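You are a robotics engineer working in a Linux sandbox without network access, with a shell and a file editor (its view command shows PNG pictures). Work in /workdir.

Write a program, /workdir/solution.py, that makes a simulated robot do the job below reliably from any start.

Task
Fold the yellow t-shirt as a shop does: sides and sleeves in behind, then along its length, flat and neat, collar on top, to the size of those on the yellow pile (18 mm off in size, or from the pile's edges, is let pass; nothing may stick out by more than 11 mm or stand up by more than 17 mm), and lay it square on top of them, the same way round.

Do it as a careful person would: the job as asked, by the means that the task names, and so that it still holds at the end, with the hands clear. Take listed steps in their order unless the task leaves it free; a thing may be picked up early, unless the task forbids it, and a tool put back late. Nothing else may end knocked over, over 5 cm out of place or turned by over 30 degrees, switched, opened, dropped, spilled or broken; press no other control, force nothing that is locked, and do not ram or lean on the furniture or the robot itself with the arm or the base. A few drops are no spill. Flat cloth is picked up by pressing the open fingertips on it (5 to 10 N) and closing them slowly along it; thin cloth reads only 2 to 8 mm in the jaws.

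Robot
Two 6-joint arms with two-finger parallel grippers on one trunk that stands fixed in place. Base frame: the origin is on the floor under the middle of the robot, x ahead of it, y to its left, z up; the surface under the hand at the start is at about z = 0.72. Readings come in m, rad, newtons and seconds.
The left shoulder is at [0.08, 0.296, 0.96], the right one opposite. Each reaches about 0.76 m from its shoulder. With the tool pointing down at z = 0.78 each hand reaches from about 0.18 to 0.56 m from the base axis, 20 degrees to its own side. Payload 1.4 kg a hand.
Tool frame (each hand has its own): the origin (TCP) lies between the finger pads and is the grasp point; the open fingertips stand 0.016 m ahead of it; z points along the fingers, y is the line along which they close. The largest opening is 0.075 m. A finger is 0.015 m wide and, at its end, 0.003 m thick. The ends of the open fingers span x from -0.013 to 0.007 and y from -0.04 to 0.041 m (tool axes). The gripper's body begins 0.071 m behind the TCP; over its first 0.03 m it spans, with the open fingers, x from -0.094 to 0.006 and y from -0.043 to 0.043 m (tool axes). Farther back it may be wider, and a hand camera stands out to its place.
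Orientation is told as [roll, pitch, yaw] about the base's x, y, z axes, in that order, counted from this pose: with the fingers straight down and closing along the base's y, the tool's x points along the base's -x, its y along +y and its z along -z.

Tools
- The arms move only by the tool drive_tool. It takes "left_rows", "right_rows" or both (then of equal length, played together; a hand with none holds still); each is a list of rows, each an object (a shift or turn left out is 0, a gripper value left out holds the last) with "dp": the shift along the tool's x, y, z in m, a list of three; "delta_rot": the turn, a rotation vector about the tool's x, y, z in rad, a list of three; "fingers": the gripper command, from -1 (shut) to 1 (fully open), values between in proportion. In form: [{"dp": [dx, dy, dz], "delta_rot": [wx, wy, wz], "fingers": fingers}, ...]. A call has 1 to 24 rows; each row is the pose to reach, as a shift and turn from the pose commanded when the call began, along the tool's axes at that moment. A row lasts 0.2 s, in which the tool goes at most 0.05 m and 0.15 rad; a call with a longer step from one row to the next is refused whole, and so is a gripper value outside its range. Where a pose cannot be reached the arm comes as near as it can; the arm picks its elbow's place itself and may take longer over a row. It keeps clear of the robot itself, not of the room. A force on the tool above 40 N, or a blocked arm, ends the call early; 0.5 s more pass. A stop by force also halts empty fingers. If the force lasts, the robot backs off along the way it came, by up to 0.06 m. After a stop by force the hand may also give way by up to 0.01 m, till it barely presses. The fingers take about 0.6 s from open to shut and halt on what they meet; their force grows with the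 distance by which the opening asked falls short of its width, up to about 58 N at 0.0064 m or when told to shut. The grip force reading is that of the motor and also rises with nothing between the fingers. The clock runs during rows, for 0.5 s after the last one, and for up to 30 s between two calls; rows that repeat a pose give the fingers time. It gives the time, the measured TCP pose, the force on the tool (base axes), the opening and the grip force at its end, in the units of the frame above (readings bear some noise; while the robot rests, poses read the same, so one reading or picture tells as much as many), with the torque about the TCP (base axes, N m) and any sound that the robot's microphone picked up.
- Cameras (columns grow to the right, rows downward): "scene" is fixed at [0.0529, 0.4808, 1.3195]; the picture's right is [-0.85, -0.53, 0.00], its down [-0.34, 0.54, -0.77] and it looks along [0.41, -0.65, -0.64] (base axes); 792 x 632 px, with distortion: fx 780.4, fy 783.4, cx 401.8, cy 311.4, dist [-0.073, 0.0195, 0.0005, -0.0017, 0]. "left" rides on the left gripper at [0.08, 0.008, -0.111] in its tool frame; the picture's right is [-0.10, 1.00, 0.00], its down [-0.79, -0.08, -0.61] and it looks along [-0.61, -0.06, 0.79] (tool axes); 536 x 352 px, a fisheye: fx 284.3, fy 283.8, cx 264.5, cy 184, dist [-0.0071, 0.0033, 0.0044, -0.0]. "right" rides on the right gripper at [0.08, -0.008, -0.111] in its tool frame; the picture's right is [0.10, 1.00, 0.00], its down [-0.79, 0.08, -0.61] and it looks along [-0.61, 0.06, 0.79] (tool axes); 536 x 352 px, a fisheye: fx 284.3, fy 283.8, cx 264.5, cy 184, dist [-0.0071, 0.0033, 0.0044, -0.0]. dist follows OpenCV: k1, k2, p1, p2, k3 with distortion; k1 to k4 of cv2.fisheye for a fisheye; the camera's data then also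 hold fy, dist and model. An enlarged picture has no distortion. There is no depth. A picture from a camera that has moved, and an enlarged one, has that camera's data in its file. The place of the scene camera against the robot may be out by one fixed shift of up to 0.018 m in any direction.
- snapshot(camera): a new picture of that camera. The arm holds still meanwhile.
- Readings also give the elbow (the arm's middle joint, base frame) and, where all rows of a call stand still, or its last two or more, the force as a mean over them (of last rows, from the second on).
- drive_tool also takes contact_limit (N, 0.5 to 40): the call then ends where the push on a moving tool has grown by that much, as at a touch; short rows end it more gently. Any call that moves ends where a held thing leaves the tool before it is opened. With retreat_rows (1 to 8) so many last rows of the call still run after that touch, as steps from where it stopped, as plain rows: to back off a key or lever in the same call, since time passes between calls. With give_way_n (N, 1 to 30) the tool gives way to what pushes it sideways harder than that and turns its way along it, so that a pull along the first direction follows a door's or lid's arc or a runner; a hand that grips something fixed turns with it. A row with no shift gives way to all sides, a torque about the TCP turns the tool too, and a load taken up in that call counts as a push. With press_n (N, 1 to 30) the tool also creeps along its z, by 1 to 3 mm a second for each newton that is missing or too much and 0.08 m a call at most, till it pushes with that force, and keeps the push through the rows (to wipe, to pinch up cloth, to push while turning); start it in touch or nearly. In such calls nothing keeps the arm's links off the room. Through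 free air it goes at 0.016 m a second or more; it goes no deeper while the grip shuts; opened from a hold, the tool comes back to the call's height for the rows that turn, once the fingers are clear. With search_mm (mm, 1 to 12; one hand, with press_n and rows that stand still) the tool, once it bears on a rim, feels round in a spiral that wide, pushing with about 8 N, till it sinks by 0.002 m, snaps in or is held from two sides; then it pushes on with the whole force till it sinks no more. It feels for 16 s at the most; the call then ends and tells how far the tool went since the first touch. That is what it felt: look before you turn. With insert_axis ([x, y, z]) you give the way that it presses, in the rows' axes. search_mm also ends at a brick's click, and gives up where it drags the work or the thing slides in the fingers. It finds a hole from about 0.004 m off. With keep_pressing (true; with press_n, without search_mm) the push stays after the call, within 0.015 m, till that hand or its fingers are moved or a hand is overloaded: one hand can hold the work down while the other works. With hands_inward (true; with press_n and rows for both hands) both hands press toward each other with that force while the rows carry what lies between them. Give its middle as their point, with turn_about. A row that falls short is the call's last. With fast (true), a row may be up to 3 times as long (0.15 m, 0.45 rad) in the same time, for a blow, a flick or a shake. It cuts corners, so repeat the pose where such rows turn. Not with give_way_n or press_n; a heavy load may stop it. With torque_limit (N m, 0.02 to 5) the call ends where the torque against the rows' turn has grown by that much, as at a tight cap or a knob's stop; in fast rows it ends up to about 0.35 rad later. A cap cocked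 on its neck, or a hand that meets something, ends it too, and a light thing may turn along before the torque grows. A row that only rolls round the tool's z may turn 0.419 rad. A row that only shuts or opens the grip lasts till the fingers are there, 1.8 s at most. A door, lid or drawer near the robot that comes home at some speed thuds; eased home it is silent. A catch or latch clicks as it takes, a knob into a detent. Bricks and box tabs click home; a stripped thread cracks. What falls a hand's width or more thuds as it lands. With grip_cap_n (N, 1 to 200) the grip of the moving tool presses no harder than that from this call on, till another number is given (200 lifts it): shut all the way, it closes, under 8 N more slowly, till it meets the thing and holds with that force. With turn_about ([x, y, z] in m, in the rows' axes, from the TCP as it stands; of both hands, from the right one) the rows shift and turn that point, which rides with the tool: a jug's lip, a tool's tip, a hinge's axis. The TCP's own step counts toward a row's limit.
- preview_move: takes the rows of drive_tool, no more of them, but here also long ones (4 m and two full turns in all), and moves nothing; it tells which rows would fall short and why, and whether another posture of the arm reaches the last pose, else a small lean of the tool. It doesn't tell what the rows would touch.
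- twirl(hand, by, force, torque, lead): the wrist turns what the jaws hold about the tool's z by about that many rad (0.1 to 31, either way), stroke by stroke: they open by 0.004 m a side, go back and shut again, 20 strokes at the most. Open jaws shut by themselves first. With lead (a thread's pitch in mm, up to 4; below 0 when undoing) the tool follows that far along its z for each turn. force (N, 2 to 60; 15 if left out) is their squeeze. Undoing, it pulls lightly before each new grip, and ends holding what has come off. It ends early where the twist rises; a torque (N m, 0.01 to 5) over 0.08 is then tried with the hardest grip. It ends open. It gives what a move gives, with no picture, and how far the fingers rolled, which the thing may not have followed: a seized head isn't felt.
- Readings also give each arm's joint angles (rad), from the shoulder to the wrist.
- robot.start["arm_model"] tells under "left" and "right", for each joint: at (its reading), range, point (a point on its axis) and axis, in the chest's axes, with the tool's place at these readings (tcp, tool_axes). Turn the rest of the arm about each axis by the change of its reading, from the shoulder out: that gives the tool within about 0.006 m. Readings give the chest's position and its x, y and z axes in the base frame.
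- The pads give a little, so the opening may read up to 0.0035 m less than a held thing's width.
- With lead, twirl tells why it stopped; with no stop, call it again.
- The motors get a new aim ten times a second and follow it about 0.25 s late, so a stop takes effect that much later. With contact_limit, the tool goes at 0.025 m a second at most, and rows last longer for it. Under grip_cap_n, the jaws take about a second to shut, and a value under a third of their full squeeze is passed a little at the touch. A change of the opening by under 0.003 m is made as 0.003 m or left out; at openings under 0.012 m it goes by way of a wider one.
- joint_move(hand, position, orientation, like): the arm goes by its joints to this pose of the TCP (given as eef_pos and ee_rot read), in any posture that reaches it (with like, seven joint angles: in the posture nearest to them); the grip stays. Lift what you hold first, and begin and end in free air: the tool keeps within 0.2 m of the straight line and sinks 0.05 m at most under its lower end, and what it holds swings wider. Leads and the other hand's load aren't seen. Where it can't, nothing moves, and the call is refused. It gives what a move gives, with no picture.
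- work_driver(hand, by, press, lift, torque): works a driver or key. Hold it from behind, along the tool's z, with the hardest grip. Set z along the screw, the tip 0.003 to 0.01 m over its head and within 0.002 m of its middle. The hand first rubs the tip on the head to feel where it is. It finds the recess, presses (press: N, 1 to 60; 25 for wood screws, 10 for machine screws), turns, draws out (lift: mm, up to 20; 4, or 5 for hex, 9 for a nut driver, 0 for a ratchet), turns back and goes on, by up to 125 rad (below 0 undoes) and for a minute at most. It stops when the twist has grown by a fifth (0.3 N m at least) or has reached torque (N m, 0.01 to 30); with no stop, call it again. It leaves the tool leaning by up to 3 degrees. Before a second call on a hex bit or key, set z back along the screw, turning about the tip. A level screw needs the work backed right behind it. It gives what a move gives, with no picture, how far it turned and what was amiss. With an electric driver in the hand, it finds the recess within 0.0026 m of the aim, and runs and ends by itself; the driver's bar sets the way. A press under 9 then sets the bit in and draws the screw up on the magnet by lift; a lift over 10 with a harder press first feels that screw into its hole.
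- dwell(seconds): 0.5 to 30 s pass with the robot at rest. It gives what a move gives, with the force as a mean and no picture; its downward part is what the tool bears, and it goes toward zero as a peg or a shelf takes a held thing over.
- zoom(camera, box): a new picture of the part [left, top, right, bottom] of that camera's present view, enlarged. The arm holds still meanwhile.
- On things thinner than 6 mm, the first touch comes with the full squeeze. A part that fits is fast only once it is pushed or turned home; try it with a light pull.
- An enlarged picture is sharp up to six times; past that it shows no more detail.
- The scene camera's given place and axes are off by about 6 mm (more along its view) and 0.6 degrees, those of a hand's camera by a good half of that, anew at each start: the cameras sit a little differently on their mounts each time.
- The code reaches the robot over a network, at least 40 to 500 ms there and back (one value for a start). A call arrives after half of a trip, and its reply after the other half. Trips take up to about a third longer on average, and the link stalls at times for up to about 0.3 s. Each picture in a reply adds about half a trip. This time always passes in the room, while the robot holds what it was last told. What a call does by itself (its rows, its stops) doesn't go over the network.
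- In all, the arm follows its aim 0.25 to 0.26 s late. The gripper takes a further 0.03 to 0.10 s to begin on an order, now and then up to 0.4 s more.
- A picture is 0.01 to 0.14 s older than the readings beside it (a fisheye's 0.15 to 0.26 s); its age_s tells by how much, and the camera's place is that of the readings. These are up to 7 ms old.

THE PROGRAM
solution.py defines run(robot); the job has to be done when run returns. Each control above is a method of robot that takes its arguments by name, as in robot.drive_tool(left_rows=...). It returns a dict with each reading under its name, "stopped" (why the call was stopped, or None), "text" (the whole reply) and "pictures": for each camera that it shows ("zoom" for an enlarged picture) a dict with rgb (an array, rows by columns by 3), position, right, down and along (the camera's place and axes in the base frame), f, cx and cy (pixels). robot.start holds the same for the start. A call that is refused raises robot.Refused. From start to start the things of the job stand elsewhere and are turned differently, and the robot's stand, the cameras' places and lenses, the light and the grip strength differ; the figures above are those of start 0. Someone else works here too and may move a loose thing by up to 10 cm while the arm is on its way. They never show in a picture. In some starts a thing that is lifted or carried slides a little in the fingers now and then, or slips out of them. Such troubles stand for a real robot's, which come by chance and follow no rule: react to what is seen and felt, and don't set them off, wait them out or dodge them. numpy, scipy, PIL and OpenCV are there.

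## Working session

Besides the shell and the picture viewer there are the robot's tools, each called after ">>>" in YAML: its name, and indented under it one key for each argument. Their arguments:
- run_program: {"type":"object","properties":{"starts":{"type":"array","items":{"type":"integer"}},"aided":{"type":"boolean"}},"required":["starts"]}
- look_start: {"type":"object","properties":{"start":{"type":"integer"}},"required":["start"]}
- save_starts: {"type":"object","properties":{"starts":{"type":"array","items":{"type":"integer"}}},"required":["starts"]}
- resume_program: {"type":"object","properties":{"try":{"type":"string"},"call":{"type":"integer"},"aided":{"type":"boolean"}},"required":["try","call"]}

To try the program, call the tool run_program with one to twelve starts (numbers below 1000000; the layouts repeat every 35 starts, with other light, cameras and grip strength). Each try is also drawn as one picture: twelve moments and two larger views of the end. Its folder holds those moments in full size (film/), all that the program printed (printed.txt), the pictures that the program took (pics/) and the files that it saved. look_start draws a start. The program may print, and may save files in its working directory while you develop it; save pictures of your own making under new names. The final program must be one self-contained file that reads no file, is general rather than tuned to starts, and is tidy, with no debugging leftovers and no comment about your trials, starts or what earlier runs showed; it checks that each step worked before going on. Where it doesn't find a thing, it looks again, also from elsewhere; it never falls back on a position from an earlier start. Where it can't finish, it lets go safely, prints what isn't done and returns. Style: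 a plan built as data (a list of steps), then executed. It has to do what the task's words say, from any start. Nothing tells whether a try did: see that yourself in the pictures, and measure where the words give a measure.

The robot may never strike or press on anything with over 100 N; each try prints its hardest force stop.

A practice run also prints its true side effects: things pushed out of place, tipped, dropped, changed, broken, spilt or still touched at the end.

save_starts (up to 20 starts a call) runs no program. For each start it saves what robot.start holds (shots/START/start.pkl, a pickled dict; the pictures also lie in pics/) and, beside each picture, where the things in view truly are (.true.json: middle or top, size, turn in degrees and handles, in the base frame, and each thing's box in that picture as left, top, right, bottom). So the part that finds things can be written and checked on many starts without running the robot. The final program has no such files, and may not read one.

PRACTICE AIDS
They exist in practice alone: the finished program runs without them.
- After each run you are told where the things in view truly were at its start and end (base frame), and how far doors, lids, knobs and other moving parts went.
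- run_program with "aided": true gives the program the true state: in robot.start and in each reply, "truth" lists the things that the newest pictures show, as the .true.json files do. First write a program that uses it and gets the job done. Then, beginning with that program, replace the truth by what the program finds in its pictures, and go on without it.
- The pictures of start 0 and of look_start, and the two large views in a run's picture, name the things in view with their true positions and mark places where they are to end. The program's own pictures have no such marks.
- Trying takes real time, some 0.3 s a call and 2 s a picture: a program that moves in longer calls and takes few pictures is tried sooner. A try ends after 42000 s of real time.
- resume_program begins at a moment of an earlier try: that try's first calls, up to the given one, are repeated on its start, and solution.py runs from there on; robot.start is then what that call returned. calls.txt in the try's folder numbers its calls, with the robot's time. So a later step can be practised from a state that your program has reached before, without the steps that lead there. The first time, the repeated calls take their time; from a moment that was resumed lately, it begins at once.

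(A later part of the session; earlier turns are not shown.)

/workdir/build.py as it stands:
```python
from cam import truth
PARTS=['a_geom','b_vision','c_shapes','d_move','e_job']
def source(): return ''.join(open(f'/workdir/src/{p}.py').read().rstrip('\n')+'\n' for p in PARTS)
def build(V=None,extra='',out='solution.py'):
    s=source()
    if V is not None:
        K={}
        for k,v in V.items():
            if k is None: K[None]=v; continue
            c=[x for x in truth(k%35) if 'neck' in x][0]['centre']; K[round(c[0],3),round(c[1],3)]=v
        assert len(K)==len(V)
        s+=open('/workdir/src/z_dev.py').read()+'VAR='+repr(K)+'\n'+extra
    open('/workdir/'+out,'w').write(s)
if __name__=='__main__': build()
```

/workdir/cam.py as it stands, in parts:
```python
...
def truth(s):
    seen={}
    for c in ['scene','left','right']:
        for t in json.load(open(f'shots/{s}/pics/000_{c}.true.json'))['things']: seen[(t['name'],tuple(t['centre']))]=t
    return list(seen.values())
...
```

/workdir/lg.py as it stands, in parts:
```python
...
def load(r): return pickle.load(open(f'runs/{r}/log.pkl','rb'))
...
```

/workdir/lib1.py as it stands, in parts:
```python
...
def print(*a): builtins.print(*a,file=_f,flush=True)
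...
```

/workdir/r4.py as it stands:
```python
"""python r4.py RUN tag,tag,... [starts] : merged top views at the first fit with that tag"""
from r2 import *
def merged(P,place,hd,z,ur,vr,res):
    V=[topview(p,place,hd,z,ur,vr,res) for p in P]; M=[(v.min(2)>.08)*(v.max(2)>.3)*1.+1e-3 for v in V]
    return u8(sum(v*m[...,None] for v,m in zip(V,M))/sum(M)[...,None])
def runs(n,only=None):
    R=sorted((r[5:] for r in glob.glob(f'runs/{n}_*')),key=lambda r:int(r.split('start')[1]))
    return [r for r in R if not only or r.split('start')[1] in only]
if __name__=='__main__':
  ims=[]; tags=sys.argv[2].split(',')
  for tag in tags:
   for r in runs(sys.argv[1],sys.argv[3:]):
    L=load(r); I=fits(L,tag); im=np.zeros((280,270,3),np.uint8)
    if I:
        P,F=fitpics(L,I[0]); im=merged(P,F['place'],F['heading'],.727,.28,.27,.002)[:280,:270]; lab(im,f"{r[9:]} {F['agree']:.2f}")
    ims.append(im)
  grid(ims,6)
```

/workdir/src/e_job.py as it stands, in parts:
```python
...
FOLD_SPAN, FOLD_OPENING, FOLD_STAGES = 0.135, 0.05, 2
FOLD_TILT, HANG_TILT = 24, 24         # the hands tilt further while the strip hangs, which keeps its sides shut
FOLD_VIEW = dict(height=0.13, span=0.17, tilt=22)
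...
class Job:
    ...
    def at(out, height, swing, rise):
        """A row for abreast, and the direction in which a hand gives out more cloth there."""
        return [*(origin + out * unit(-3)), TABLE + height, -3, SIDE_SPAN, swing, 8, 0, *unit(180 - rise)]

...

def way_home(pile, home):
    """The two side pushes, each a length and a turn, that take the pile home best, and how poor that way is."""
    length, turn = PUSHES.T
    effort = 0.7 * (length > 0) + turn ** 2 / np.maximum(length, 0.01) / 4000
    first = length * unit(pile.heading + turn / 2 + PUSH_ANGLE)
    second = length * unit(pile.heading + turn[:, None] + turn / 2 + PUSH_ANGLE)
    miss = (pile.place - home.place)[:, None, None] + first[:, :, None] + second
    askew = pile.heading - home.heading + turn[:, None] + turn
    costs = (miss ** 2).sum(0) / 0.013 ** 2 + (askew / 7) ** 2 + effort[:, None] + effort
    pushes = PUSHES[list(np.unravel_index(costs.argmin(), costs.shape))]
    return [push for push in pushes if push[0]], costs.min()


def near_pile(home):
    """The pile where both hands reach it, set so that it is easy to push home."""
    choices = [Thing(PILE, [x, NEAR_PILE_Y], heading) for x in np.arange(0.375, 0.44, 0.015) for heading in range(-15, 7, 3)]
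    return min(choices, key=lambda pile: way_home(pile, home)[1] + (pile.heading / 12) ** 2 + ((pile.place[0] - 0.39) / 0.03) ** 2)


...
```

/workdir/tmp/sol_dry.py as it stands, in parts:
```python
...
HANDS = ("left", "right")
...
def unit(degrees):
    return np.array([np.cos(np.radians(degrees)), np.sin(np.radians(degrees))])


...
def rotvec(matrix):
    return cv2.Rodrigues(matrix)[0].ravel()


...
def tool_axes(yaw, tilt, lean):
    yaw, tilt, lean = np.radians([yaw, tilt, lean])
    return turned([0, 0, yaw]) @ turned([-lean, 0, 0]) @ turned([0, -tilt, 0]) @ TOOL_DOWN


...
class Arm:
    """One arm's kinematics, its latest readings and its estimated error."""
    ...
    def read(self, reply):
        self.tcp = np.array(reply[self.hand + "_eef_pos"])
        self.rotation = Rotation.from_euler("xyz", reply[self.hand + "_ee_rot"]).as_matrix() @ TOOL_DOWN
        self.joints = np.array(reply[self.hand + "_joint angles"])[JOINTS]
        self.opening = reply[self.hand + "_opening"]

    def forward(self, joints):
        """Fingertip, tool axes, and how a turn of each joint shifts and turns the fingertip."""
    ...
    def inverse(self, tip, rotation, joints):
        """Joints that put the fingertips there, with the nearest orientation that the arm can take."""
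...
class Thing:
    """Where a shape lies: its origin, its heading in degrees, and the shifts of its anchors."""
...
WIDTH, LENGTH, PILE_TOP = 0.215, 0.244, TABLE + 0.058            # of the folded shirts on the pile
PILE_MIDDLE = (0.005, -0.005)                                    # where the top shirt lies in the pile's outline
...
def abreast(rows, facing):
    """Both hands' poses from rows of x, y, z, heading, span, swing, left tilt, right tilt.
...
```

```bash
cd /workdir; cat > r31.py <<'EOF'
"""push model against truth"""
from r4 import *
rows=[]
for n in sys.argv[1:]:
  for r in runs(n):
    L=load(r); pl=None; F=None; pend=None
    for i,d in enumerate(L):
        p=sorted([t for t in d.get('truth') or [] if t['name'].startswith('folded')],key=lambda t:t['centre'][2])
        if len(p)==3 and d.get('pictures'):
            pl=p
        if 'fits' in d and d['fits'][-1]['shape'] in('ON_PILE','PILE'):
            F=d['fits'][-1]; T=np.r_[np.mean([t['centre'][:2] for t in pl],0),pl[0]['yaw']+90]
            if pend is not None:
                F0,T0,a0,a1=pend; pend=None
                turn=a1[3]-a0[3]
                # planned shift of the centre
                off=(a0[:2]-F0['place'])@unit(a0[3]-90)
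                c1=a1[:2]-.1075*unit(a1[3])-off*unit(a1[3]-90); plan=c1-F0['place']
                mid=F0['heading']+turn/2-85.5
                real=T[:2]-T0[:2]
                rows.append([int(r.split('start')[1]),np.linalg.norm(plan)*1e3,turn,F0['heading']-T0[2],real@unit(mid)*1e3,real@unit(mid+90)*1e3,T[2]-T0[2],off*1e3,F0['place'][0]*1e3,F0['place'][1]*1e3])
        if 'push_pile' in d['tag'] and 'right_aim' in d and d['right_aim'][2]<.76:
            if 'move' in d['tag']: a0=np.array(d['right_aim'])
            else: pend=(F,T,a0,np.array(d['right_aim']))
R=np.array(rows); np.set_printoptions(suppress=True,linewidth=150); print('start len turn hbias along across dturn off x y'); print(R.round().astype(int))
X=np.c_[np.ones(len(R)),R[:,1],R[:,2],R[:,1]*np.radians(R[:,3]-2)]
for k,nm in((4,'along'),(5,'across'),(6,'turn')):
    c=np.linalg.lstsq(X,R[:,k],rcond=None)[0]; print(nm,c.round(3),'res',(R[:,k]-X@c).std().round(1))
EOF
python r31.py 028 030 034
```

```text
start len turn hbias along across dturn off x y
[[   3  182    9    4  173    9   13    0  384 -204]
 [   3   92  -11    2   90    8   -8    0  429 -381]
 [   3   95   -8    3   94    9   -3    0  456 -466]
 [   4   97  -14    3   93    1  -10    0  380 -213]
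 [   4  100    7    2  108   -1    9    0  355 -311]
 [   5  166    0    4  168  -16    4    0  379 -222]
 [   7   67   -2    1   72    2   -1    0  405 -222]
 [   8  153    0    5  153  -16    3    0  380 -213]
 [   9  167    2   -1  170   16    2    0  441 -225]
 [  13  147   -3    1  150   -1   -3    0  378 -219]
 [  13  144   19    1  144    0   18    0  355 -372]
 [  16   88    9    6   89   -4   11    0  360 -218]
 [  26  137   -8    5  136   -1   -3    0  430 -215]
 [  29   94    4    3  100   -3    6    0  414 -216]
 [  29   79   -6    3   91    4   -5    0  436 -322]
 [  30  117   -3    1  120    1   -1    0  403 -211]
 [  30  112  -12    1  120    3  -11    0  409 -333]
 [  34  135    0   -2  129   -9   -2    0  376 -205]
 [ 422  180   -9    4  183   -3   -6    8  386 -221]
 [ 461   75    4   -5   67    1    0   -8  436 -202]
 [ 461  105    5   -5   99    2    1   -8  447 -273]
 [ 500  105    5   -2  121   -2    2   -8  394 -229]
 [ 500  135    0   -1  150   -2   -2    0  406 -352]
 [ 537  105   10    0  115    0   10  -15  390 -235]
 [ 537  120    0   -1  138    1   -1    0  413 -357]
 [ 574   60   -6    0   70    0   -6   15  368 -231]
 [ 574   45   14    0   57   -2   13  -40  346 -301]
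 [ 610  135  -14    1  134    6  -11   15  371 -223]
 [ 610  135   14    1  135   11   15  -15  355 -360]
 [ 648   90  -22    6   84    8  -17   39  359 -226]
 [ 648   45  -14    6   39   -2  -16   40  372 -326]
 [ 648   60   21    9   59   14   23  -40  337 -357]
 [ 686  180    0    1  179    2    1    0  403 -208]
 [ 724   60  -15    6   56   -1   -9   39  372 -220]
 [ 724   75    0    6   80   13    6    0  362 -280]
 [ 760  105  -16    6   97    2   -8   23  369 -206]
 [ 760  105   10    5   86   23   18  -15  359 -304]
 [ 801  105    0   -1  105    4    1    0  367 -212]
 [ 837   90  -18    2   87    0  -17   31  373 -216]
 [ 837   75   19    2   87   10   21  -39  342 -308]
 [ 422   30   -3    6   27    0    2   15  395 -211]
 [ 422  165  -16    5  170   -3  -12   15  401 -243]
 [ 461  165   -8    3  161    1   -4    8  443 -215]
 [ 500  135    7    2  142    1    8   -8  385 -229]
 [ 500  105   -5    2  116    3   -4    8  404 -375]
 [ 537  105   10    0  105    1   10  -15  389 -222]
 [ 537  150    0    0  154   -1   -1    0  406 -334]
 [ 574   75   -8    3   76    0   -4   15  364 -217]
 [ 574   45    9    3   48   -1   12  -31  349 -295]
 [ 610  135  -14   -1  128    3  -12   15  378 -213]
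 [ 610  150   15   -1  150    7   15  -15  355 -346]
 [ 648   90  -18   -4   77   -4  -18   31  378 -209]
 [ 648   75    4   -2   70    2    4   -8  352 -291]
 [ 648   60   15   -3   59    8   15  -39  320 -355]
 [ 686  180    0    2  177    1    2    0  412 -208]
 [ 724   75  -11    4   73    5   -8   23  367 -216]
 [ 724   60    0    4   61    7    3    0  362 -293]
 [ 760  105  -16    5  101   12   -9   23  365 -208]
 [ 760   60    0    5   51   14    7    0  361 -309]
 [ 760   45    7    4   29   16   12  -23  365 -363]
 [ 801  105   -5    2  104    4   -2    8  370 -209]
 [ 837   75  -19    5   74    7  -15   39  372 -217]
 [ 837   45    0    5   53    7    3    0  354 -297]
 [ 837   30   10    5   45   11   14  -40  342 -350]]
along [ 1.4  1.   0.1 -0.1] res 7.3
across [ 7.2 -0.   0.1  0.1] res 6.3
turn [ 2.2 -0.   1.   0.4] res 1.6
```

```bash
cd /workdir; cat cam.py | head -30; cat d3.py; cat > r32.py <<'EOF'
"""monte carlo of the way home"""
import numpy as np
from build import source
from cam import truth
rng=np.random.default_rng(0)
homes=[]
for k in range(35):
    p=sorted([t for t in truth(k) if t['name'].startswith('folded')],key=lambda t:t['centre'][2]); homes.append((*p[0]['centre'][:2],p[0]['yaw']+90))
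def trial(ms,as_,e0):
    G={}; exec(source().replace('0.013 ** 2 + (askew / 7)',f'{ms} ** 2 + (askew / {as_})').replace('0.7 * (length > 0)',f'{e0} * (length > 0)'),G)
    T,PILE,unit=G['Thing'],G['PILE'],G['unit']; out=[]
    for x,y,h in homes:
      for bx in(-.025,0):
        home=T(PILE,[x+bx,y],h+2); near=G['near_pile'](home)
        for rep in range(4):
            p=T(PILE,near.place+rng.normal(0,.007,2),near.heading+rng.normal(0,2)); n=0; worst=0
            for _ in range(4):
                seen=T(PILE,p.place+rng.normal(0,.003,2),p.heading+rng.normal(0,.7))
                P,_=G['way_home'](seen,home)
                if not P: break
                l,t=P[0]; d=seen.heading+t/2-85.5; n+=1
                p=T(PILE,p.place+(l+rng.normal(0,.007))*unit(d)+(rng.normal(.002,.005)+.0004*max(-p.heading-5,0))*unit(d+90),p.heading+t+rng.normal(1.5,2)); worst=max(worst,abs(p.heading))
            out.append([np.linalg.norm(p.place-home.place)*1e3,abs(p.heading-home.heading),n,worst])
    o=np.array(out); print(ms,as_,e0,'dist',np.percentile(o[:,0],[50,90,99,100]).round(),'ang',np.percentile(o[:,1],[50,90,99,100]).round(),'n',o[:,2].mean().round(2),'worst',o[:,3].max().round())
for a in((.013,7,.7),(.01,9,.7),(.009,10,.7),(.009,7,.7),(.008,9,1.)): trial(*a)
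EOF
python r32.py
```

```text
import numpy as np, cv2, pickle, json
from kin import *
def camR(p):
    R=np.array([p['right'],p['down'],p['along']],float).T
    u,_,vt=np.linalg.svd(R); return u@vt
def project(p,X,R=None,t=None):
    R=camR(p) if R is None else R; t=np.array(p['position']) if t is None else t
    c=(np.asarray(X,float)-t)@R; d=p.get('dist',np.zeros(5)); fy=p.get('fy',p['f'])
    if p.get('model')=='fisheye':
        r=np.hypot(c[...,0],c[...,1]); th=np.arctan2(r,c[...,2]); t2=th*th
        s=th*(1+t2*(d[0]+t2*(d[1]+t2*(d[2]+t2*d[3]))))/np.maximum(r,1e-9)
        return np.stack([p['cx']+p['f']*c[...,0]*s,p['cy']+fy*c[...,1]*s],-1)
    z=np.maximum(c[...,2],1e-3); x=c[...,0]/z;y=c[...,1]/z;r2=np.minimum(x*x+y*y,1.5);k=1+r2*(d[0]+r2*(d[1]+r2*d[4]))
    return np.stack([p['cx']+p['f']*(x*k+2*d[2]*x*y+d[3]*(r2+2*x*x)),p['cy']+fy*(y*k+d[2]*(r2+2*y*y)+2*d[3]*x*y)],-1)
def rays(p,uv):
    uv=np.asarray(uv,float).reshape(-1,1,2); K=np.array([[p['f'],0,p['cx']],[0,p.get('fy',p['f']),p['cy']],[0,0,1]])
    if p.get('model')=='fisheye':
        x=(uv[:,0,0]-p['cx'])/p['f'];y=(uv[:,0,1]-p['cy'])/p['fy'];rd=np.hypot(x,y);th=rd.copy();d=p['dist']
        for i in range(5):
            t2=th*th; th=rd/(1+t2*(d[0]+t2*(d[1]+t2*(d[2]+t2*d[3]))))
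        s=np.sin(th)/np.maximum(rd,1e-9); return np.stack([x*s,y*s,np.cos(th)],-1)
    n=cv2.undistortPoints(uv,K,np.array(p.get('dist',np.zeros(5)),float))[:,0]; v=np.c_[n,np.ones(len(n))]; return v/np.linalg.norm(v,axis=1,keepdims=True)
def onplane(p,uv,z,R=None,t=None):
    R=camR(p) if R is None else R; t=np.array(p['position']) if t is None else t
    d=rays(p,uv)@R.T; return t+d*((z-t[2])/d[:,2])[:,None]
def shirt_frame(t):
    c=np.array(t['own_corners'])[:,:2]; o=(c[0]+c[1])/2; u=(c[2]+c[3])/2-o; u/=np.linalg.norm(u); return o,u,np.array([-u[1],u[0]])
def truth(s):
    seen={}
    for c in ['scene','left','right']:
"""dry runs of given variants over layouts: shortfalls of place and orientation"""
from build import *
import sys,dry,io,contextlib
def check(V,starts=None):
    for s,v in V.items():
        build({None:v},'','tmp/sol_dry.py'); f=io.StringIO()
        with contextlib.redirect_stdout(f): dry.dry(s,'/workdir/tmp/sol_dry.py')
        t=f.getvalue().strip().split('\n'); print(s,t[-1],t[:-1][:4])
        for l in open('tmp/log.txt'):
            if 'ORI' in l or 'TROUBLE' in l or 'Error' in l: print('    ',l.strip()[:150])Traceback (most recent call last):
  File "/workdir/r32.py", line 8, in <module>
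    p=sorted([t for t in truth(k) if t['name'].startswith('folded')],key=lambda t:t['centre'][2]); homes.append((*p[0]['centre'][:2],p[0]['yaw']+90))
                                                                                                                  ~^^^
IndexError: list index out of range
```

```bash
cd /workdir; python - <<'EOF'
s=open('r32.py').read()
s=s.replace("; homes.append((*p[0]['centre'][:2],p[0]['yaw']+90))","\n    if p: homes.append((*p[0]['centre'][:2],p[0]['yaw']+90))").replace("def trial","homes+=[(.514,-.55,10),(.31,-.5,10),(.5,-.3,-15)]; print(len(homes))\ndef trial")
open('r32.py','w').write(s)
EOF
python r32.py
```

```text
36
0.013 7 0.7 dist [19. 36. 57. 65.] ang [ 4.  8. 14. 17.] n 2.07 worst 46.0
0.01 9 0.7 dist [17. 32. 49. 59.] ang [ 6. 15. 20. 24.] n 2.12 worst 48.0
0.009 10 0.7 dist [16. 33. 50. 63.] ang [ 7. 17. 25. 27.] n 2.13 worst 50.0
0.009 7 0.7 dist [17. 35. 46. 60.] ang [ 4. 12. 19. 29.] n 2.26 worst 48.0
0.008 9 1.0 dist [15. 31. 48. 74.] ang [ 7. 15. 30. 33.] n 2.08 worst 48.0
```

```bash
cd /workdir; python - <<'EOF'
s=open('r32.py').read()
s=s.replace("n,worst])","n,worst,x,y,h,bx,p.place[0]-home.place[0],p.place[1]-home.place[1]])").replace("for a in((","    np.set_printoptions(suppress=True,linewidth=150); print(o[np.argsort(-o[:,0])[:14]].round(3))\nfor a in((").replace("(.013,7,.7),(.01,9,.7),(.009,10,.7),(.009,7,.7),(.008,9,1.)","(.013,7,.7),(.009,8,.7)")
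open('r32.py','w').write(s)
EOF
python r32.py
```

```text
36
0.013 7 0.7 dist [19. 36. 57. 65.] ang [ 4.  8. 14. 17.] n 2.07 worst 46.0
[[ 64.535   9.939   3.     35.637   0.319  -0.336  -8.     -0.025   0.054  -0.036]
 [ 58.485   9.215   3.     33.147   0.319  -0.336  -8.      0.      0.056  -0.016]
 [ 57.453  10.736   3.     44.826   0.319  -0.336  -8.     -0.025   0.049  -0.03 ]
 [ 56.926  16.465   4.     36.127   0.333  -0.389  12.     -0.025   0.055  -0.014]
 [ 55.951   9.132   3.     39.993   0.319  -0.336  -8.     -0.025   0.049  -0.027]
 [ 50.246  10.475   2.     24.12    0.36   -0.302  15.     -0.025   0.041  -0.029]
 [ 49.425   5.818   3.     30.25    0.319  -0.336  -8.      0.      0.048  -0.013]
 [ 49.109  10.701   4.     25.741   0.313  -0.4    -2.      0.      0.044  -0.021]
 [ 48.757  10.785   2.     33.455   0.318  -0.389 -11.     -0.025   0.047  -0.013]
 [ 48.459   7.883   2.     46.301   0.319  -0.336  -8.     -0.025   0.045  -0.017]
 [ 46.284   9.196   2.     21.012   0.359  -0.323   2.     -0.025   0.046  -0.003]
 [ 45.811   6.088   3.     35.62    0.325  -0.371  -8.     -0.025   0.036  -0.028]
 [ 45.277   8.174   3.     36.054   0.313  -0.4    -2.     -0.025   0.042  -0.018]
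 [ 45.079  11.708   3.     29.054   0.333  -0.389  12.     -0.025   0.045  -0.002]]
0.009 8 0.7 dist [16. 35. 56. 69.] ang [ 5. 14. 23. 31.] n 2.25 worst 51.0
[[ 69.112  20.883   3.     51.112   0.319  -0.336  -8.     -0.025   0.059  -0.036]
 [ 63.704  19.025   4.     38.739   0.325  -0.371  -8.     -0.025   0.043  -0.047]
 [ 62.971  20.261   4.     39.151   0.339  -0.339  -3.     -0.025   0.058  -0.024]
 [ 54.662  13.629   3.     36.657   0.339  -0.339  -3.     -0.025   0.046  -0.03 ]
 [ 53.62   17.046   4.     38.363   0.317  -0.413  -7.     -0.025   0.049  -0.021]
 [ 53.067  22.546   3.     24.754   0.36   -0.302  15.     -0.025   0.048  -0.022]
 [ 52.468  22.376   3.     45.398   0.319  -0.336  -8.     -0.025   0.048  -0.022]
 [ 52.172  10.399   3.     31.97    0.313  -0.4    -2.     -0.025   0.046  -0.024]
 [ 49.621  17.508   3.     42.067   0.318  -0.389 -11.     -0.025   0.042  -0.026]
 [ 48.804  13.82    4.     37.313   0.325  -0.371  -8.     -0.025   0.046  -0.016]
 [ 47.761  13.74    3.     35.135   0.348  -0.345  -5.     -0.025   0.046  -0.014]
 [ 46.146  21.103   2.     33.254   0.36   -0.302  15.     -0.025   0.041  -0.02 ]
 [ 43.487  18.461   3.     26.648   0.359  -0.323   2.     -0.025   0.04   -0.017]
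 [ 41.462  23.668   4.     35.226   0.333  -0.389  12.     -0.025   0.041  -0.005]]
```

```bash
cd /workdir; cat dry.py | head -60; cat r25.py; cat > r33.py <<'EOF'
"""reach at the near pile"""
import numpy as np,pickle
from build import source
exec(source())
st=pickle.load(open('shots/0/start.pkl','rb'))
LAY=[(0.127, 0.285, 45), (0.122, 0.23, 42), (-0.005, 0.123, 33),(-0.073, 0.055, 26), (-0.101, 0.024, 24), (-0.113, 0.016, 24)]
for y in(-.21,-.19):
 for x in(.33,.345,.36,.375):
  for h in(-24,-18,-12,-6,0):
    pile=Thing(PILE,[x,y],h)
    def on_pile(along, height, swing=0, span=FOLD_SPAN, tilt=FOLD_TILT): return [*pile.at(along + PILE_MIDDLE[0], PILE_MIDDLE[1]), PILE_TOP + height, h, span, swing, tilt, tilt]
    lay=[on_pile(a,z,s,tilt=FOLD_TILT+HANG_TILT*min(z/.125,1)) for a,z,s in LAY]
    P=abreast(np.vstack([on_pile(-.03,**FOLD_VIEW)]+lay),True); o=f'{y} {x} {h:4d}'
    for hand in HANDS:
        a=Arm(hand,st); j=a.joints; e=[]
        for p in P[hand]:
            for _ in range(2): j=a.inverse(p[:3],tool_axes(*p[3:]),j)
            t,R,_=a.forward(j); e.append(np.degrees(np.linalg.norm(rotvec(R@tool_axes(*p[3:]).T))))
        o+=f'  {hand[0]} {np.round(e).astype(int)} {np.degrees(j).round().astype(int)}'
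    print(o)
print(np.degrees(a.limits).round().T)
EOF
python r33.py
```

```text
"""kinematic dry run of solution.py, with rendered stand-in pictures taken from the job's own belief"""
import pickle,numpy as np,sys,os,time
from scipy.spatial.transform import Rotation as Rot
from cam import truth
def dry(start,path='/workdir/solution.py',verbose=False):
    T=truth(start); os.chdir('/workdir/tmp'); G={}; exec(open(path).read(),G); R0=G['TOOL_DOWN']
    class Fake:
        class Refused(Exception): pass
        def __init__(s):
            s.start=pickle.load(open(f'/workdir/shots/{start}/start.pkl','rb')); s.start['truth']=T; s.st={k:v for k,v in s.start.items() if k not in('pictures','arm_model')}
            s.A={h:G['Arm'](h,s.start) for h in('left','right')}; s.worst=[]
        def drive_tool(s,**a):
            n=None
            for h in('left','right'):
                rows=a.get(h+'_rows')
                if not rows: continue
                assert 1<=len(rows)<=24 and n in(None,len(rows)); n=len(rows); A=s.A[h]; q=A.joints
                p=np.array(s.st[h+'_eef_pos']);R=Rot.from_euler('xyz',s.st[h+'_ee_rot']).as_matrix()@R0; lp=np.zeros(3);lw=np.zeros(3)
                for r in rows:
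                    dp=np.array(r.get('dp',[0,0,0.]));w=np.array(r.get('delta_rot',[0,0,0.]))
                    if np.linalg.norm(dp-lp)>.05 or max(np.linalg.norm(w-lw),(Rot.from_rotvec(lw).inv()*Rot.from_rotvec(w)).magnitude())>.15: print('!!! step too long',h,np.linalg.norm(dp-lp),np.linalg.norm(w-lw))
                    lp,lw=dp,w
                    if 'fingers' in r: assert -1<=r['fingers']<=1; s.st[h+'_opening']=max((r['fingers']+1)/2*.075,.003)
                    R1=R@Rot.from_rotvec(w).as_matrix(); tip=p+R@dp+R1[:,2]*.016; q=A.inverse(tip,R1,q); t1,R2,_=A.forward(q)
                    if np.linalg.norm(t1-tip)>.002: print('  short',h,np.round(tip,3),round(np.linalg.norm(t1-tip)*1e3))
                s.st[h+'_eef_pos']=list(p+R@dp); s.st[h+'_ee_rot']=list(Rot.from_matrix(R1@R0).as_euler('xyz')); j=np.zeros(7); j[G['JOINTS']]=q; s.st[h+'_joint angles']=list(j); A.read(s.st)
            s.st['clock']+=.2*n+.5
            return {**s.st,'stopped':None,'text':''}
        def dwell(s,seconds): s.st['clock']+=seconds; return {**s.st,'stopped':None,'text':''}
        def snapshot(s,camera): s.st['clock']+=.17; return {**s.st,'pictures':{camera:s.start['pictures'][camera]},'truth':None}
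    sh=next(t for t in T if 'neck' in t); c=np.array(sh['own_corners'])[:,:2]; o=(c[0]+c[1])/2; hd=G['bearing'](np.array(sh['neck'][:2])-o)
    pl=max((t for t in T if t['name'].startswith('folded')),key=lambda t:t['centre'][2],default={'centre':[.45,-.54,.77],'yaw':-80}); Thing=G['Thing']; seen=set()
    def search(pictures,shape,area,headings):
        if shape not in seen and shape is G['FLAT']: seen.add(shape); return Thing(shape,o-G['unit'](hd)*G['HEM'],hd)
        if shape not in seen and shape is G['PILE']: seen.add(shape); return Thing(shape,pl['centre'][:2],pl['yaw']+90)
        return Thing(shape,[(area[0]+area[1])/2,(area[2]+area[3])/2],np.mean(headings))
    def fit(pictures,guess,*a,**k): guess.edge_count,guess.agreement=300,1.; return guess
    G['search']=search; G['_fit0' if '_fit0' in G else 'fit']=fit
    F=Fake(); t0=time.process_time(); G['run'](F); print(start,'clock',round(F.st['clock']),'cpu',round(time.process_time()-t0,1)); os.chdir('/workdir')
if __name__=='__main__':
    for s in sys.argv[1:]: dry(int(s))
"""distance between the arms' skeletons"""
from r4 import *
def skel(a,q=None):
    q=a.joints if q is None else q
    R,s,P=np.eye(3),np.zeros(3),[]
    for i in range(6):
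        p=R@a.points[i]+s; P.append(p); R=R@turned(a.axes[i]*(q[i]-a.zero[i])); s=p-R@a.points[i]
    P.append(R@a.zero_tip+s); return np.array(P[1:])
def dense(P): t=np.linspace(0,1,21)[:,None]; return np.vstack([a+(b-a)*t for a,b in zip(P,P[1:])])
def gap(A,qs=(None,None)):
    l,r=(dense(skel(A[h],q)) for h,q in zip(HANDS,qs)); D=np.linalg.norm(l[:,None]-r,axis=2); i,j=np.unravel_index(D.argmin(),D.shape); return D.min(),i/21,j/21
if __name__=='__main__':
 for n in sys.argv[2:]:
  for r in runs(n):
    L=load(r); A=arms(L); out=[]
    for d in L:
        if sys.argv[1] in d['tag'] and 'args' in d:
            for a in A.values(): a.read(d)
            g=gap(A); out.append((round(g[0]*1e3),round(g[1],1),round(g[2],1),d['tag'][-18:] if sys.argv[1]=='' else '','LEANT' if 'leant' in d['text'] else 'MEET' if 'meet' in d['text'] else ''))
    print(r,*[' '.join(map(str,o))+' |' for o in sorted(out)[:4]])
-0.21 0.33  -24  l [1 0 0 0 0 0 0] [ 67  28 119  -2  85 -52]  r [ 0  0  0  0  4 10 11] [ 44 -33 171  18  99 -28]
-0.21 0.33  -18  l [0 0 0 0 0 0 0] [ 70  29 118  -2  90 -44]  r [ 0  0  0  0  2 10 12] [ 28 -37 171  22  86 -48]
-0.21 0.33  -12  l [0 0 0 0 0 0 0] [ 73  30 115   0  95 -37]  r [ 0  0  0  0  0  8 11] [  8 -37 171  26  71 -73]
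-0.21 0.33   -6  l [0 0 0 0 0 0 0] [ 75  33 111   2 100 -30]  r [0 0 0 1 0 4 8] [ -8 -34 171  28  61 -95]
-0.21 0.33    0  l [0 0 0 0 0 0 0] [ 78  35 106   6 105 -23]  r [0 0 0 6 0 0 3] [ -18  -30  171   29   57 -111]
-0.21 0.345  -24  l [3 2 0 0 0 0 0] [ 64  29 117  -1  84 -53]  r [0 0 0 0 3 8 9] [ 38 -31 171  14  96 -34]
-0.21 0.345  -18  l [0 0 0 0 0 0 0] [ 68  30 116  -1  89 -46]  r [ 0  0  0  0  1  8 10] [ 23 -34 171  18  83 -52]
-0.21 0.345  -12  l [0 0 0 0 0 0 0] [ 71  31 113   0  94 -38]  r [0 0 0 0 0 6 9] [  7 -34 171  21  71 -73]
-0.21 0.345   -6  l [0 0 0 0 0 0 0] [ 73  33 110   3  99 -31]  r [0 0 0 0 0 2 6] [ -6 -31 171  22  62 -92]
-0.21 0.345    0  l [0 0 0 0 0 0 0] [ 76  36 105   6 104 -24]  r [0 0 0 5 0 0 1] [ -15  -28  171   22   58 -106]
-0.21 0.36  -24  l [5 4 0 0 0 0 0] [ 62  30 116   0  82 -55]  r [0 0 0 0 1 6 7] [ 33 -29 171   9  93 -39]
-0.21 0.36  -18  l [2 0 0 0 0 0 0] [ 66  31 114  -1  88 -47]  r [0 0 0 0 0 5 8] [ 20 -31 171  13  82 -55]
-0.21 0.36  -12  l [0 0 0 0 0 0 0] [ 69  32 112   1  93 -40]  r [0 0 0 0 0 3 7] [  7 -30 171  15  71 -73]
-0.21 0.36   -6  l [0 0 0 0 0 0 0] [ 71  34 108   3  98 -33]  r [0 0 0 0 0 0 4] [ -4 -28 171  16  63 -89]
-0.21 0.36    0  l [0 0 0 0 0 0 0] [ 74  36 104   6 103 -26]  r [0 0 0 3 0 0 0] [ -13  -24  170   17   58 -103]
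-0.21 0.375  -24  l [7 7 2 0 0 0 0] [ 60  31 113   1  81 -57]  r [0 0 0 0 0 3 5] [ 29 -26 171   4  91 -42]
-0.21 0.375  -18  l [4 2 0 0 0 0 0] [ 64  32 113   0  87 -49]  r [0 0 0 0 0 3 6] [ 18 -27 171   7  81 -57]
-0.21 0.375  -12  l [2 0 0 0 0 0 0] [ 67  33 110   1  92 -42]  r [0 0 0 0 0 1 4] [  6 -27 171   9  71 -73]
-0.21 0.375   -6  l [0 0 0 0 0 0 0] [ 69  35 107   3  97 -35]  r [0 0 0 0 0 0 1] [ -3 -25 171  10  64 -88]
-0.21 0.375    0  l [0 0 0 0 0 0 0] [ 72  37 103   6 102 -28]  r [0 0 0 2 0 0 0] [ -11  -19  168   13   59 -102]
-0.19 0.33  -24  l [0 0 0 0 0 0 0] [ 65  25 124  -4  84 -53]  r [0 0 0 0 4 7 8] [ 53 -29 171  14 105 -20]
-0.19 0.33  -18  l [0 0 0 0 0 0 0] [ 69  26 123  -4  90 -45]  r [ 0  0  0  0  3  9 11] [ 41 -33 171  17  94 -36]
-0.19 0.33  -12  l [0 0 0 0 0 0 0] [ 72  27 120  -3  95 -38]  r [ 0  0  0  0  1  8 11] [ 24 -36 171  21  80 -57]
-0.19 0.33   -6  l [0 0 0 0 0 0 0] [ 75  29 116   0 100 -30]  r [ 0  0  0  0  0  6 10] [  7 -35 171  24  68 -79]
-0.19 0.33    0  l [0 0 0 0 0 0 0] [ 77  32 112   4 105 -23]  r [0 0 0 2 0 2 6] [ -6 -31 171  26  60 -98]
-0.19 0.345  -24  l [0 0 0 0 0 0 0] [ 63  26 122  -3  83 -55]  r [0 0 0 0 3 6 6] [ 47 -28 171   9 101 -26]
-0.19 0.345  -18  l [0 0 0 0 0 0 0] [ 66  27 121  -3  88 -47]  r [0 0 0 0 1 7 9] [ 35 -31 171  13  91 -42]
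-0.19 0.345  -12  l [0 0 0 0 0 0 0] [ 70  28 119  -2  94 -39]  r [0 0 0 0 0 6 9] [ 21 -33 171  17  78 -60]
-0.19 0.345   -6  l [0 0 0 0 0 0 0] [ 73  30 115   0  99 -32]  r [0 0 0 0 0 4 7] [  7 -32 171  19  68 -79]
-0.19 0.345    0  l [0 0 0 0 0 0 0] [ 75  33 111   4 103 -25]  r [0 0 0 1 0 0 3] [ -4 -29 171  20  61 -96]
-0.19 0.36  -24  l [2 2 0 0 0 0 0] [ 61  27 120  -2  82 -56]  r [0 0 0 0 1 4 5] [ 42 -26 171   5  98 -32]
-0.19 0.36  -18  l [0 0 0 0 0 0 0] [ 64  28 119  -3  87 -49]  r [0 0 0 0 0 5 7] [ 31 -28 171   8  88 -46]
-0.19 0.36  -12  l [0 0 0 0 0 0 0] [ 68  29 117  -2  92 -41]  r [0 0 0 0 0 4 7] [ 18 -29 171  11  77 -62]
-0.19 0.36   -6  l [0 0 0 0 0 0 0] [ 70  31 114   0  97 -34]  r [0 0 0 0 0 1 5] [  6 -28 171  13  68 -79]
-0.19 0.36    0  l [0 0 0 0 0 0 0] [ 73  33 110   4 102 -27]  r [0 0 0 0 0 0 1] [ -3 -26 171  13  62 -94]
-0.19 0.375  -24  l [4 4 0 0 0 0 0] [ 59  28 118  -1  80 -58]  r [0 0 0 0 0 2 3] [ 37 -23 171   0  96 -36]
-0.19 0.375  -18  l [1 0 0 0 0 0 0] [ 62  29 118  -2  86 -50]  r [0 0 0 0 0 3 4] [ 27 -25 171   3  86 -49]
-0.19 0.375  -12  l [0 0 0 0 0 0 0] [ 65  30 116  -1  91 -43]  r [0 0 0 0 0 1 4] [ 16 -26 171   6  76 -64]
-0.19 0.375   -6  l [0 0 0 0 0 0 0] [ 68  32 113   1  96 -35]  r [0 0 0 0 0 0 2] [  6 -25 171   7  68 -79]
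-0.19 0.375    0  l [0 0 0 0 0 0 0] [ 71  34 108   4 101 -28]  r [0 0 0 0 0 0 0] [ -3 -21 170   9  62 -93]
[[-144.  -84.   41.  -84.    6. -116.]
 [ 169.  114.  171.   84.  174.  116.]]
```

```bash
cd /workdir; cat mk15.py; cat > tmp/h.py <<'EOF'
import sys; sys.path.insert(0,'/workdir')
from cam import truth
import numpy as np
for k in range(35):
    T=truth(k); p=sorted([t for t in T if t['name'].startswith('folded')],key=lambda t:t['centre'][2]); sh=next(t for t in T if 'neck' in t)
    if p: print(k,p[0]['centre'][:2],p[0]['yaw']+90,'sleeve tip',sh['own_corners'][2][:2],'hem',sh['own_corners'][1][:2],'gap',round(sh['own_corners'][2][1]-p[0]['centre'][1]-.107,3))
EOF
python tmp/h.py
```

```text
from build import *
build({None:{}},'''
def EXTRA():
    def hover(job):
        job.find_pile()
        job.hands.move({"right": [*job.pile.at(-0.02, 0), PILE_TOP + 0.09, job.pile.heading, 0, 0]})
        p = job.look_again(job.pile, ["right"]); builtins.print(((p.place-job.pile.place)*1e3).round(), round(p.heading-job.pile.heading,1), p.edge_count, round(p.agreement,2))
    PLAN[1:] = [Step('hover', hover, lambda job: None)]
''')
0 [0.348, -0.345] -5.0 sleeve tip [0.574, -0.212] hem [0.196, -0.09] gap 0.026
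1 [0.442, -0.462] -6.0 sleeve tip [0.556, -0.286] hem [0.182, -0.152] gap 0.069
2 [0.421, -0.411] -7.0 sleeve tip [0.634, -0.215] hem [0.24, -0.163] gap 0.089
3 [0.479, -0.544] 0.0 sleeve tip [0.593, -0.363] hem [0.223, -0.217] gap 0.074
4 [0.313, -0.4] -2.0 sleeve tip [0.562, -0.21] hem [0.175, -0.12] gap 0.083
5 [0.333, -0.389] 12.0 sleeve tip [0.543, -0.282] hem [0.158, -0.185] gap 0.0
6 [0.475, -0.371] 4.0 sleeve tip [0.565, -0.171] hem [0.178, -0.081] gap 0.093
7 [0.408, -0.293] -8.0 sleeve tip [0.63, -0.163] hem [0.25, -0.048] gap 0.023
8 [0.358, -0.363] 2.0 sleeve tip [0.663, -0.183] hem [0.277, -0.087] gap 0.073
10 [0.419, -0.479] -3.0 sleeve tip [0.636, -0.272] hem [0.246, -0.198] gap 0.1
11 [0.369, -0.449] 0.0 sleeve tip [0.551, -0.267] hem [0.183, -0.118] gap 0.075
12 [0.447, -0.463] 8.0 sleeve tip [0.62, -0.294] hem [0.23, -0.223] gap 0.062
13 [0.348, -0.504] 13.0 sleeve tip [0.583, -0.352] hem [0.202, -0.239] gap 0.045
14 [0.339, -0.339] -3.0 sleeve tip [0.604, -0.204] hem [0.214, -0.128] gap 0.028
15 [0.336, -0.497] -4.0 sleeve tip [0.591, -0.348] hem [0.208, -0.244] gap 0.042
16 [0.36, -0.302] 15.0 sleeve tip [0.584, -0.18] hem [0.198, -0.087] gap 0.015
17 [0.329, -0.449] -5.0 sleeve tip [0.595, -0.199] hem [0.203, -0.135] gap 0.143
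18 [0.329, -0.406] -6.0 sleeve tip [0.586, -0.226] hem [0.202, -0.121] gap 0.073
19 [0.351, -0.439] 12.0 sleeve tip [0.554, -0.27] hem [0.164, -0.192] gap 0.062
20 [0.371, -0.446] 1.0 sleeve tip [0.635, -0.205] hem [0.239, -0.177] gap 0.134
21 [0.439, -0.373] 2.0 sleeve tip [0.578, -0.186] hem [0.198, -0.071] gap 0.08
22 [0.318, -0.389] -11.0 sleeve tip [0.589, -0.262] hem [0.211, -0.142] gap 0.02
23 [0.359, -0.391] 10.0 sleeve tip [0.611, -0.225] hem [0.224, -0.14] gap 0.059
24 [0.361, -0.351] -15.0 sleeve tip [0.583, -0.177] hem [0.193, -0.105] gap 0.067
25 [0.371, -0.394] 6.0 sleeve tip [0.611, -0.234] hem [0.216, -0.184] gap 0.053
26 [0.489, -0.337] 2.0 sleeve tip [0.612, -0.12] hem [0.224, -0.034] gap 0.11
27 [0.386, -0.418] -4.0 sleeve tip [0.59, -0.255] hem [0.208, -0.147] gap 0.056
28 [0.317, -0.413] -7.0 sleeve tip [0.578, -0.248] hem [0.206, -0.109] gap 0.058
30 [0.4, -0.447] -17.0 sleeve tip [0.584, -0.324] hem [0.204, -0.207] gap 0.016
31 [0.373, -0.312] -6.0 sleeve tip [0.677, -0.163] hem [0.283, -0.113] gap 0.042
32 [0.325, -0.371] -8.0 sleeve tip [0.606, -0.22] hem [0.212, -0.171] gap 0.044
33 [0.359, -0.323] 2.0 sleeve tip [0.594, -0.186] hem [0.217, -0.06] gap 0.03
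34 [0.319, -0.336] -8.0 sleeve tip [0.576, -0.172] hem [0.187, -0.095] gap 0.057
```

```bash
cd /workdir; python r7.py 034; python r20.py 034; cat r7.py r20.py
```

```text
422 [0.06, [(0.127, 0.285, 45), (0.122, 0.23, 42), (-0.005, 0.123, 33), (-0.073, 0.055, 26), (-0.101, 0.024, 24), (-0.113, 0.016, 24)]] jaws [(6.8, 6.6)] []
    strip (-232 -102) ( 240  -90) ( 225  107) (-226  101) own (-231   35) (-233  -34) ( 135   45) ( 148  -46) 0.741
    laid  (-111 -105) ( 122  -90) (  99  111) (-118   94) own (  84   30  12) (  69  -20  19) (  42  -17  17) (  43  -38  29) ( 116    2   1) 0.816 W 199 201 mid -5 10 pile [5, 12] 2
461 [0.06, [(0.127, 0.285, 45), (0.122, 0.23, 42), (-0.005, 0.123, 33), (-0.073, 0.055, 26), (-0.101, 0.024, 24), (-0.113, 0.016, 24)]] jaws [(6.6, 6.5)] []
    strip (-230  -94) ( 229 -109) ( 235   93) (-226  113) own (-233   57) (-230  -27) ( 140   34) ( 140  -57) 0.742
    laid  (-109 -106) ( 117  -94) ( 107  111) (-118   96) own (  83   36  17) (  78  -29   5) (  37   -5   9) (  43  -25  30) ( 116    8   1) 0.82 W 203 206 mid -4 8 pile [6, 13] 6
500 [4] jaws [(7.1, 6.5)] []
    strip (-235  -95) ( 232  -99) ( 236   92) (-223  103) own (-229   45) (-234  -28) ( 137   48) ( 137  -61) 0.743
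    laid  (-128  -93) ( 101 -118) ( 104  102) (-119   86) own (  65   34  13) (  89  -43  13) (  49   -1   9) (  54  -46  29) ( 113  -17   2) 0.816 W 180 221 mid -3 -7 pile [2, 10] -1
537 [0.06, [(0.127, 0.285, 45), (0.122, 0.23, 42), (-0.005, 0.123, 33), (-0.073, 0.055, 26), (-0.101, 0.024, 24), (-0.113, 0.016, 24)]] jaws [(8.3, 6.3)] []
    strip (-234 -101) ( 232 -100) ( 237   90) (-225   97) own (-231   35) (-235  -34) ( 135   48) ( 139  -53) 0.742
    laid  (-119  -96) ( 108 -110) ( 117   86) (-115   89) own (  75   12   9) (  71  -41  11) (  42  -13  18) (  41  -40  27) ( 114   -5   2) 0.819 W 186 196 mid -3 -12 pile [3, 12] 0
574 [4] jaws [(7.3, 4.5)] []
    strip (-233  -99) ( 235 -102) ( 235   91) (-226  111) own (-235   49) (-232  -20) ( 153   63) ( 140  -65) 0.738
    laid  (-115  -99) ( 104 -101) (  95  115) (-123   88) own (  96   45   7) (  76  -33  15) (  49   -9   7) (  50  -33  24) ( 110    1   2) 0.819 W 187 216 mid -5 6 pile [3, 10] -12
610 [0.06, [(0.127, 0.285, 45), (0.122, 0.23, 42), (-0.005, 0.123, 33), (-0.073, 0.055, 26), (-0.101, 0.024, 24), (-0.113, 0.016, 24)]] jaws [(7.0, 6.0)] []
    strip (-231  -94) ( 237 -102) ( 236   92) (-225  104) own (-232   44) (-229  -15) ( 142   43) ( 138  -62) 0.741
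    laid  (-119  -88) ( 111 -108) ( 108  104) (-117   99) own (  67   13   8) ( 100  -64   5) (  53    3  11) (  37  -46  17) ( 116    5   1) 0.816 W 187 213 mid 5 -1 pile [3, 9] -7
648 [4] jaws [(5.3, 6.7)] ['the strip does not lie straight ahead']
    strip (-208  -82) ( 236 -108) ( 242   68) (-207  136) own (-213   70) (-209  -25) ( 130   21) ( 147  -64) 0.748
    strip (-216  -92) ( 229 -110) ( 235   91) (-221  107) own (-224   40) (-220  -35) ( 130   26) ( 144  -61) 0.749
    laid  (-115  -91) ( 110 -116) ( 113  109) (-125   96) own (  55   51   6) (  88  -50   8) (  54    0  11) (  59  -11  20) ( 119    6   1) 0.819 W 187 225 mid 2 -3 pile [4, 9] -9
686 [0.06, [(0.127, 0.285, 45), (0.122, 0.23, 42), (-0.005, 0.123, 33), (-0.073, 0.055, 26), (-0.101, 0.024, 24), (-0.113, 0.016, 24)]] jaws [(6.7, 5.4)] []
    strip (-237  -96) ( 233 -101) ( 231   99) (-227  107) own (-234   40) (-235  -29) ( 139   45) ( 145  -61) 0.739
    laid  (-114  -94) ( 113 -103) ( 105  107) (-117   88) own (  94   31   9) ( 104  -46   5) (  58   -8  16) (  38  -52  21) ( 116    9   1) 0.814 W 182 211 mid -2 2 pile [6, 13] 4
724 [4] jaws [(7.5, 6.5)] []
    strip (-236  -94) ( 233 -104) ( 233   96) (-225  113) own (-233   50) (-233  -27) ( 143   42) ( 137  -55) 0.74
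    laid  (-115 -109) ( 107 -115) ( 103  103) (-124   88) own (  67   41  15) (  82  -32  21) (  44    5  21) (  52  -27  30) ( 111   -3   2) 0.82 W 198 218 mid -10 -5 pile [3, 9] -10
760 [4] jaws [(7.0, 6.4)] []
    strip (-236  -99) ( 258  -58) ( 234   93) (-227  109) own (-234   47) (-236  -34) ( 124   37) ( 141  -61) 0.743
    laid  (-118  -99) ( 109  -99) (  94  116) (-123   88) own (  70   67   2) (  76  -36   9) (  39    0   9) (  70   -7  19) ( 112   -6   2) 0.819 W 188 215 mid -5 8 pile [4, 9] -6
801 [0.06, [(0.127, 0.285, 45), (0.122, 0.23, 42), (-0.005, 0.123, 33), (-0.073, 0.055, 26), (-0.101, 0.024, 24), (-0.113, 0.016, 24)]] jaws [(6.9, 6.4)] []
    strip (-234  -98) ( 240  -93) ( 235   93) (-228  110) own (-236   47) (-232  -24) ( 128   36) ( 138  -67) 0.742
    laid  (-119  -96) ( 109 -103) (  97  105) (-123   88) own (  83   40   9) (  85  -34   8) (  42  -27  14) (  33  -47  20) ( 110    2   2) 0.817 W 184 208 mid -3 1 pile [2, 11] -1
837 [4] jaws [(6.9, 6.9)] []
    strip (-236  -91) ( 233 -104) ( 231   99) (-225  111) own (-233   50) (-232  -24) ( 139   38) ( 140  -57) 0.741
    laid  (-114 -115) ( 107 -120) ( 100  108) (-124   90) own (  60   39  15) (  92  -35  12) (  44   12  12) (  48  -43  25) ( 115  -10   2) 0.819 W 205 229 mid -12 -6 pile [4, 10] -14
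034  422   100   108   105    91   101   102   201   212   206    47   -34    45   -47    -4    -3    -1     0
034  461   100   108    89   109   119    99   202   210   204    70   -32    35   -57    14    13    -3    -1
034  500   100   108    91   100   113    93   197   205   207    64   -22    46   -66    -2    -1     8    10
034  537   100   108    89   102   106    97   200   212   203    58   -25    46   -58    -5    -5     9    10
034  574   100   108    92   103   111   100   197   205   202    56   -21    61   -68    -1    -1     1     3
034  610   100   108    91   102   106   104   198   206   202    53   -25    45   -62     4     4    -2    -1
034  648   100   108    91   109   120    98   202   212   208    64   -40    30   -57    10    10   -12   -14
034  686   100   108    90   103   108    95   204   204   201    53   -27    45   -63     9    10    10    12
034  724   100   108    96   104   112    92   202   212   201    64   -25    41   -57   -16   -14    -7    -9
034  760   100   108    93    58   104   104   197   207   210    53   -39    39   -61    -2    -1    -8    -8
034  801   100   108    92    94   108    99   196   203   208    54   -25    37   -67     7     6    -0     2
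034  837   100   108    91   103   114    92   204   210   204    60   -23    36   -58     2     2    -3    -2
          pinS  pinH   shL   shR  hemL  hemR    Ws    Wm    Wh  ownL  ownR  tipR  tipL   zL1   zL2   zR1   zR2
[100. 108.  92.  98. 110.  98. 200. 208. 205.  58. -28.  42. -60.   1.   2.  -1.   0.]
[ 0.   0.   4.3 13.1  5.5  4.2  2.9  3.3  2.9  6.4  6.2  7.5  5.5  7.8  7.2  6.5  7.6]
3 [  1.04  11.98 -12.58   0.01] 13.1 11.4
2 [ 0.91 -3.83  3.87  0.01] 4.3 3.4
11 [ 0.45  3.88 -4.58  0.  ] 7.5 6.8
5 [ 0.89 -2.74  2.2   0.01] 4.2 3.5
4 [ 1.02 -0.24 -0.    0.01] 5.5 5.3
10 [-0.26 -0.11  0.59 -0.  ] 6.2 4.9
"""python r7.py RUN : numbers and top views of the packet as laid"""
from r4 import *
ims=[]
for r in runs(sys.argv[1],sys.argv[2:]):
    L=load(r); v=eval(open(f'runs/{r}/log.txt').readline()[4:]); T=truths(r)
    P=[d for d in L if d['tag'].startswith('fold_onto_pile/pinch/pinch') and 'press' not in d['tag']]
    print(r[9:],list(v.values()),'jaws',[(round(d['left_opening']*1e3,1),round(d['right_opening']*1e3,1)) for d in P],[l.strip()[8:60] for l in open(f'runs/{r}/log.txt') if l.startswith('TROUBLE')][:3])
    for k,t,pl in T:
        if t and k in('turn_strip',):
            nk=np.array(t['neck'][:2]); c=np.array(t['centre'][:2]); h=bearing(nk-c); o=nk-unit(h)*.2435
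            print('   ',k[-5:],f(order(loc(t['corners'],o,h))),'own',f(loc(t['own_corners'],o,h)),t['top_z'])
        if t and pl and k in('fold_onto_pile','smooth'):
            o,h=np.array(pl[-1][0][:2]),pl[-1][1]; C=order(loc(t['corners'],o,h))*1e3
            print('    laid ',f(C/1e3),'own',f(loc(t['own_corners']+[t['neck']],o,h),.782),t['top_z'],'W %d %d mid %d %d'%(C[3,1]-C[0,1],C[2,1]-C[1,1],(C[3,1]+C[0,1])/2,(C[2,1]+C[1,1])/2),'pile',[int(x*1e3) for x in loc([p[0] for p in pl],o,h)[:2,0]],round(h))
            I=fits(L,'shirt_is_on_pile')
            if I:
                P,F=fitpics(L,I[0]); im=u8(topview(P[0],o,h,.795,.168,.168,.0012))[:280,:280]; cv2.rectangle(im,(140-89,140-102),(140+89,140+102),(0,0,255),1); ims.append(lab(im,f"{r[9:]} {t['top_z']}"))
grid(ims,6)
"""the strip's widths against the hands' errors in the side fold"""
from r4 import *
rows=[]
for n in sys.argv[1:]:
  for r in runs(n):
    L=load(r); A=arms(L); v=eval(open(f'runs/{r}/log.txt').readline()[4:]); SP=v.get('SIDE_PINCHES',[(0,.100),(0,.108)])
    t=next(x[1] for x in truths(r) if x[0]=='fold_sides'); t0=next(x[1] for x in truths(r) if x[0]=='turn_shirt')
    if not t: continue
    F=L[fits(L,'sides_are_in')[0]]['fits'][-1]; S=Thing(STRIP,F['place'],F['heading'],F['warp']); W=STRIP.anchors+F['warp']
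    nk=np.array(t['neck'][:2]); c=np.array(t['centre'][:2]); h=bearing(nk-c); o=nk-unit(h)*.2435; C=order(loc(t['corners'],o,h))*1e3; own=loc(t['own_corners'],o,h)*1e3
    E=dict(L[fits(L,'fold_sides')[-1]]['fits'][-1]['errors']); E0={hh:np.mean([e for g,e in L[fits(L,'survey')[0]]['fits'][-1]['errors'] if g==hh],0) for hh in HANDS}
    car=[d for d in L if d['tag']=='fold_sides/carry/follow']
    def dz(d,hh,E): a=A[hh]; a.read(d); return (a.error_effect(a.joints)@E[hh])[2]*1e3
    P=next(d for d in L if d['tag']=='fold_sides/pinch/pinch')
    zz=[dz(car[k],hh,E)-dz(P,hh,E) for hh in HANDS for k in (1,2)]
    row=[SP[0][1]*1e3,SP[1][1]*1e3,C[2,1],-C[1,1],C[3,1],-C[0,1],(W[2,1]-W[3,1])*1e3,(W[1,1]-W[4,1])*1e3,(W[0,1]-W[5,1])*1e3,own[0,1],own[1,1],own[2,1],own[3,1],*zz]; rows.append(row)
    print(n,r[9:].rjust(4),' '.join('%5.0f'%x for x in row))
print('          pinS  pinH   shL   shR  hemL  hemR    Ws    Wm    Wh  ownL  ownR  tipR  tipL   zL1   zL2   zR1   zR2')
R=np.array(rows); np.save('tmp/side.npy',R); np.set_printoptions(precision=2); print(R.mean(0).round()); print(R.std(0).round(1))
for y,x in((3,(0,13,14)),(2,(0,13,14)),(11,(0,13,14)),(5,(1,15,16)),(4,(1,15,16)),(10,(1,15,16))):
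    X=np.c_[R[:,x],np.ones(len(R))]; b=np.linalg.lstsq(X,R[:,y],rcond=None)[0]; print(y,b,R[:,y].std().round(1),(R[:,y]-X@b).std().round(1))
```

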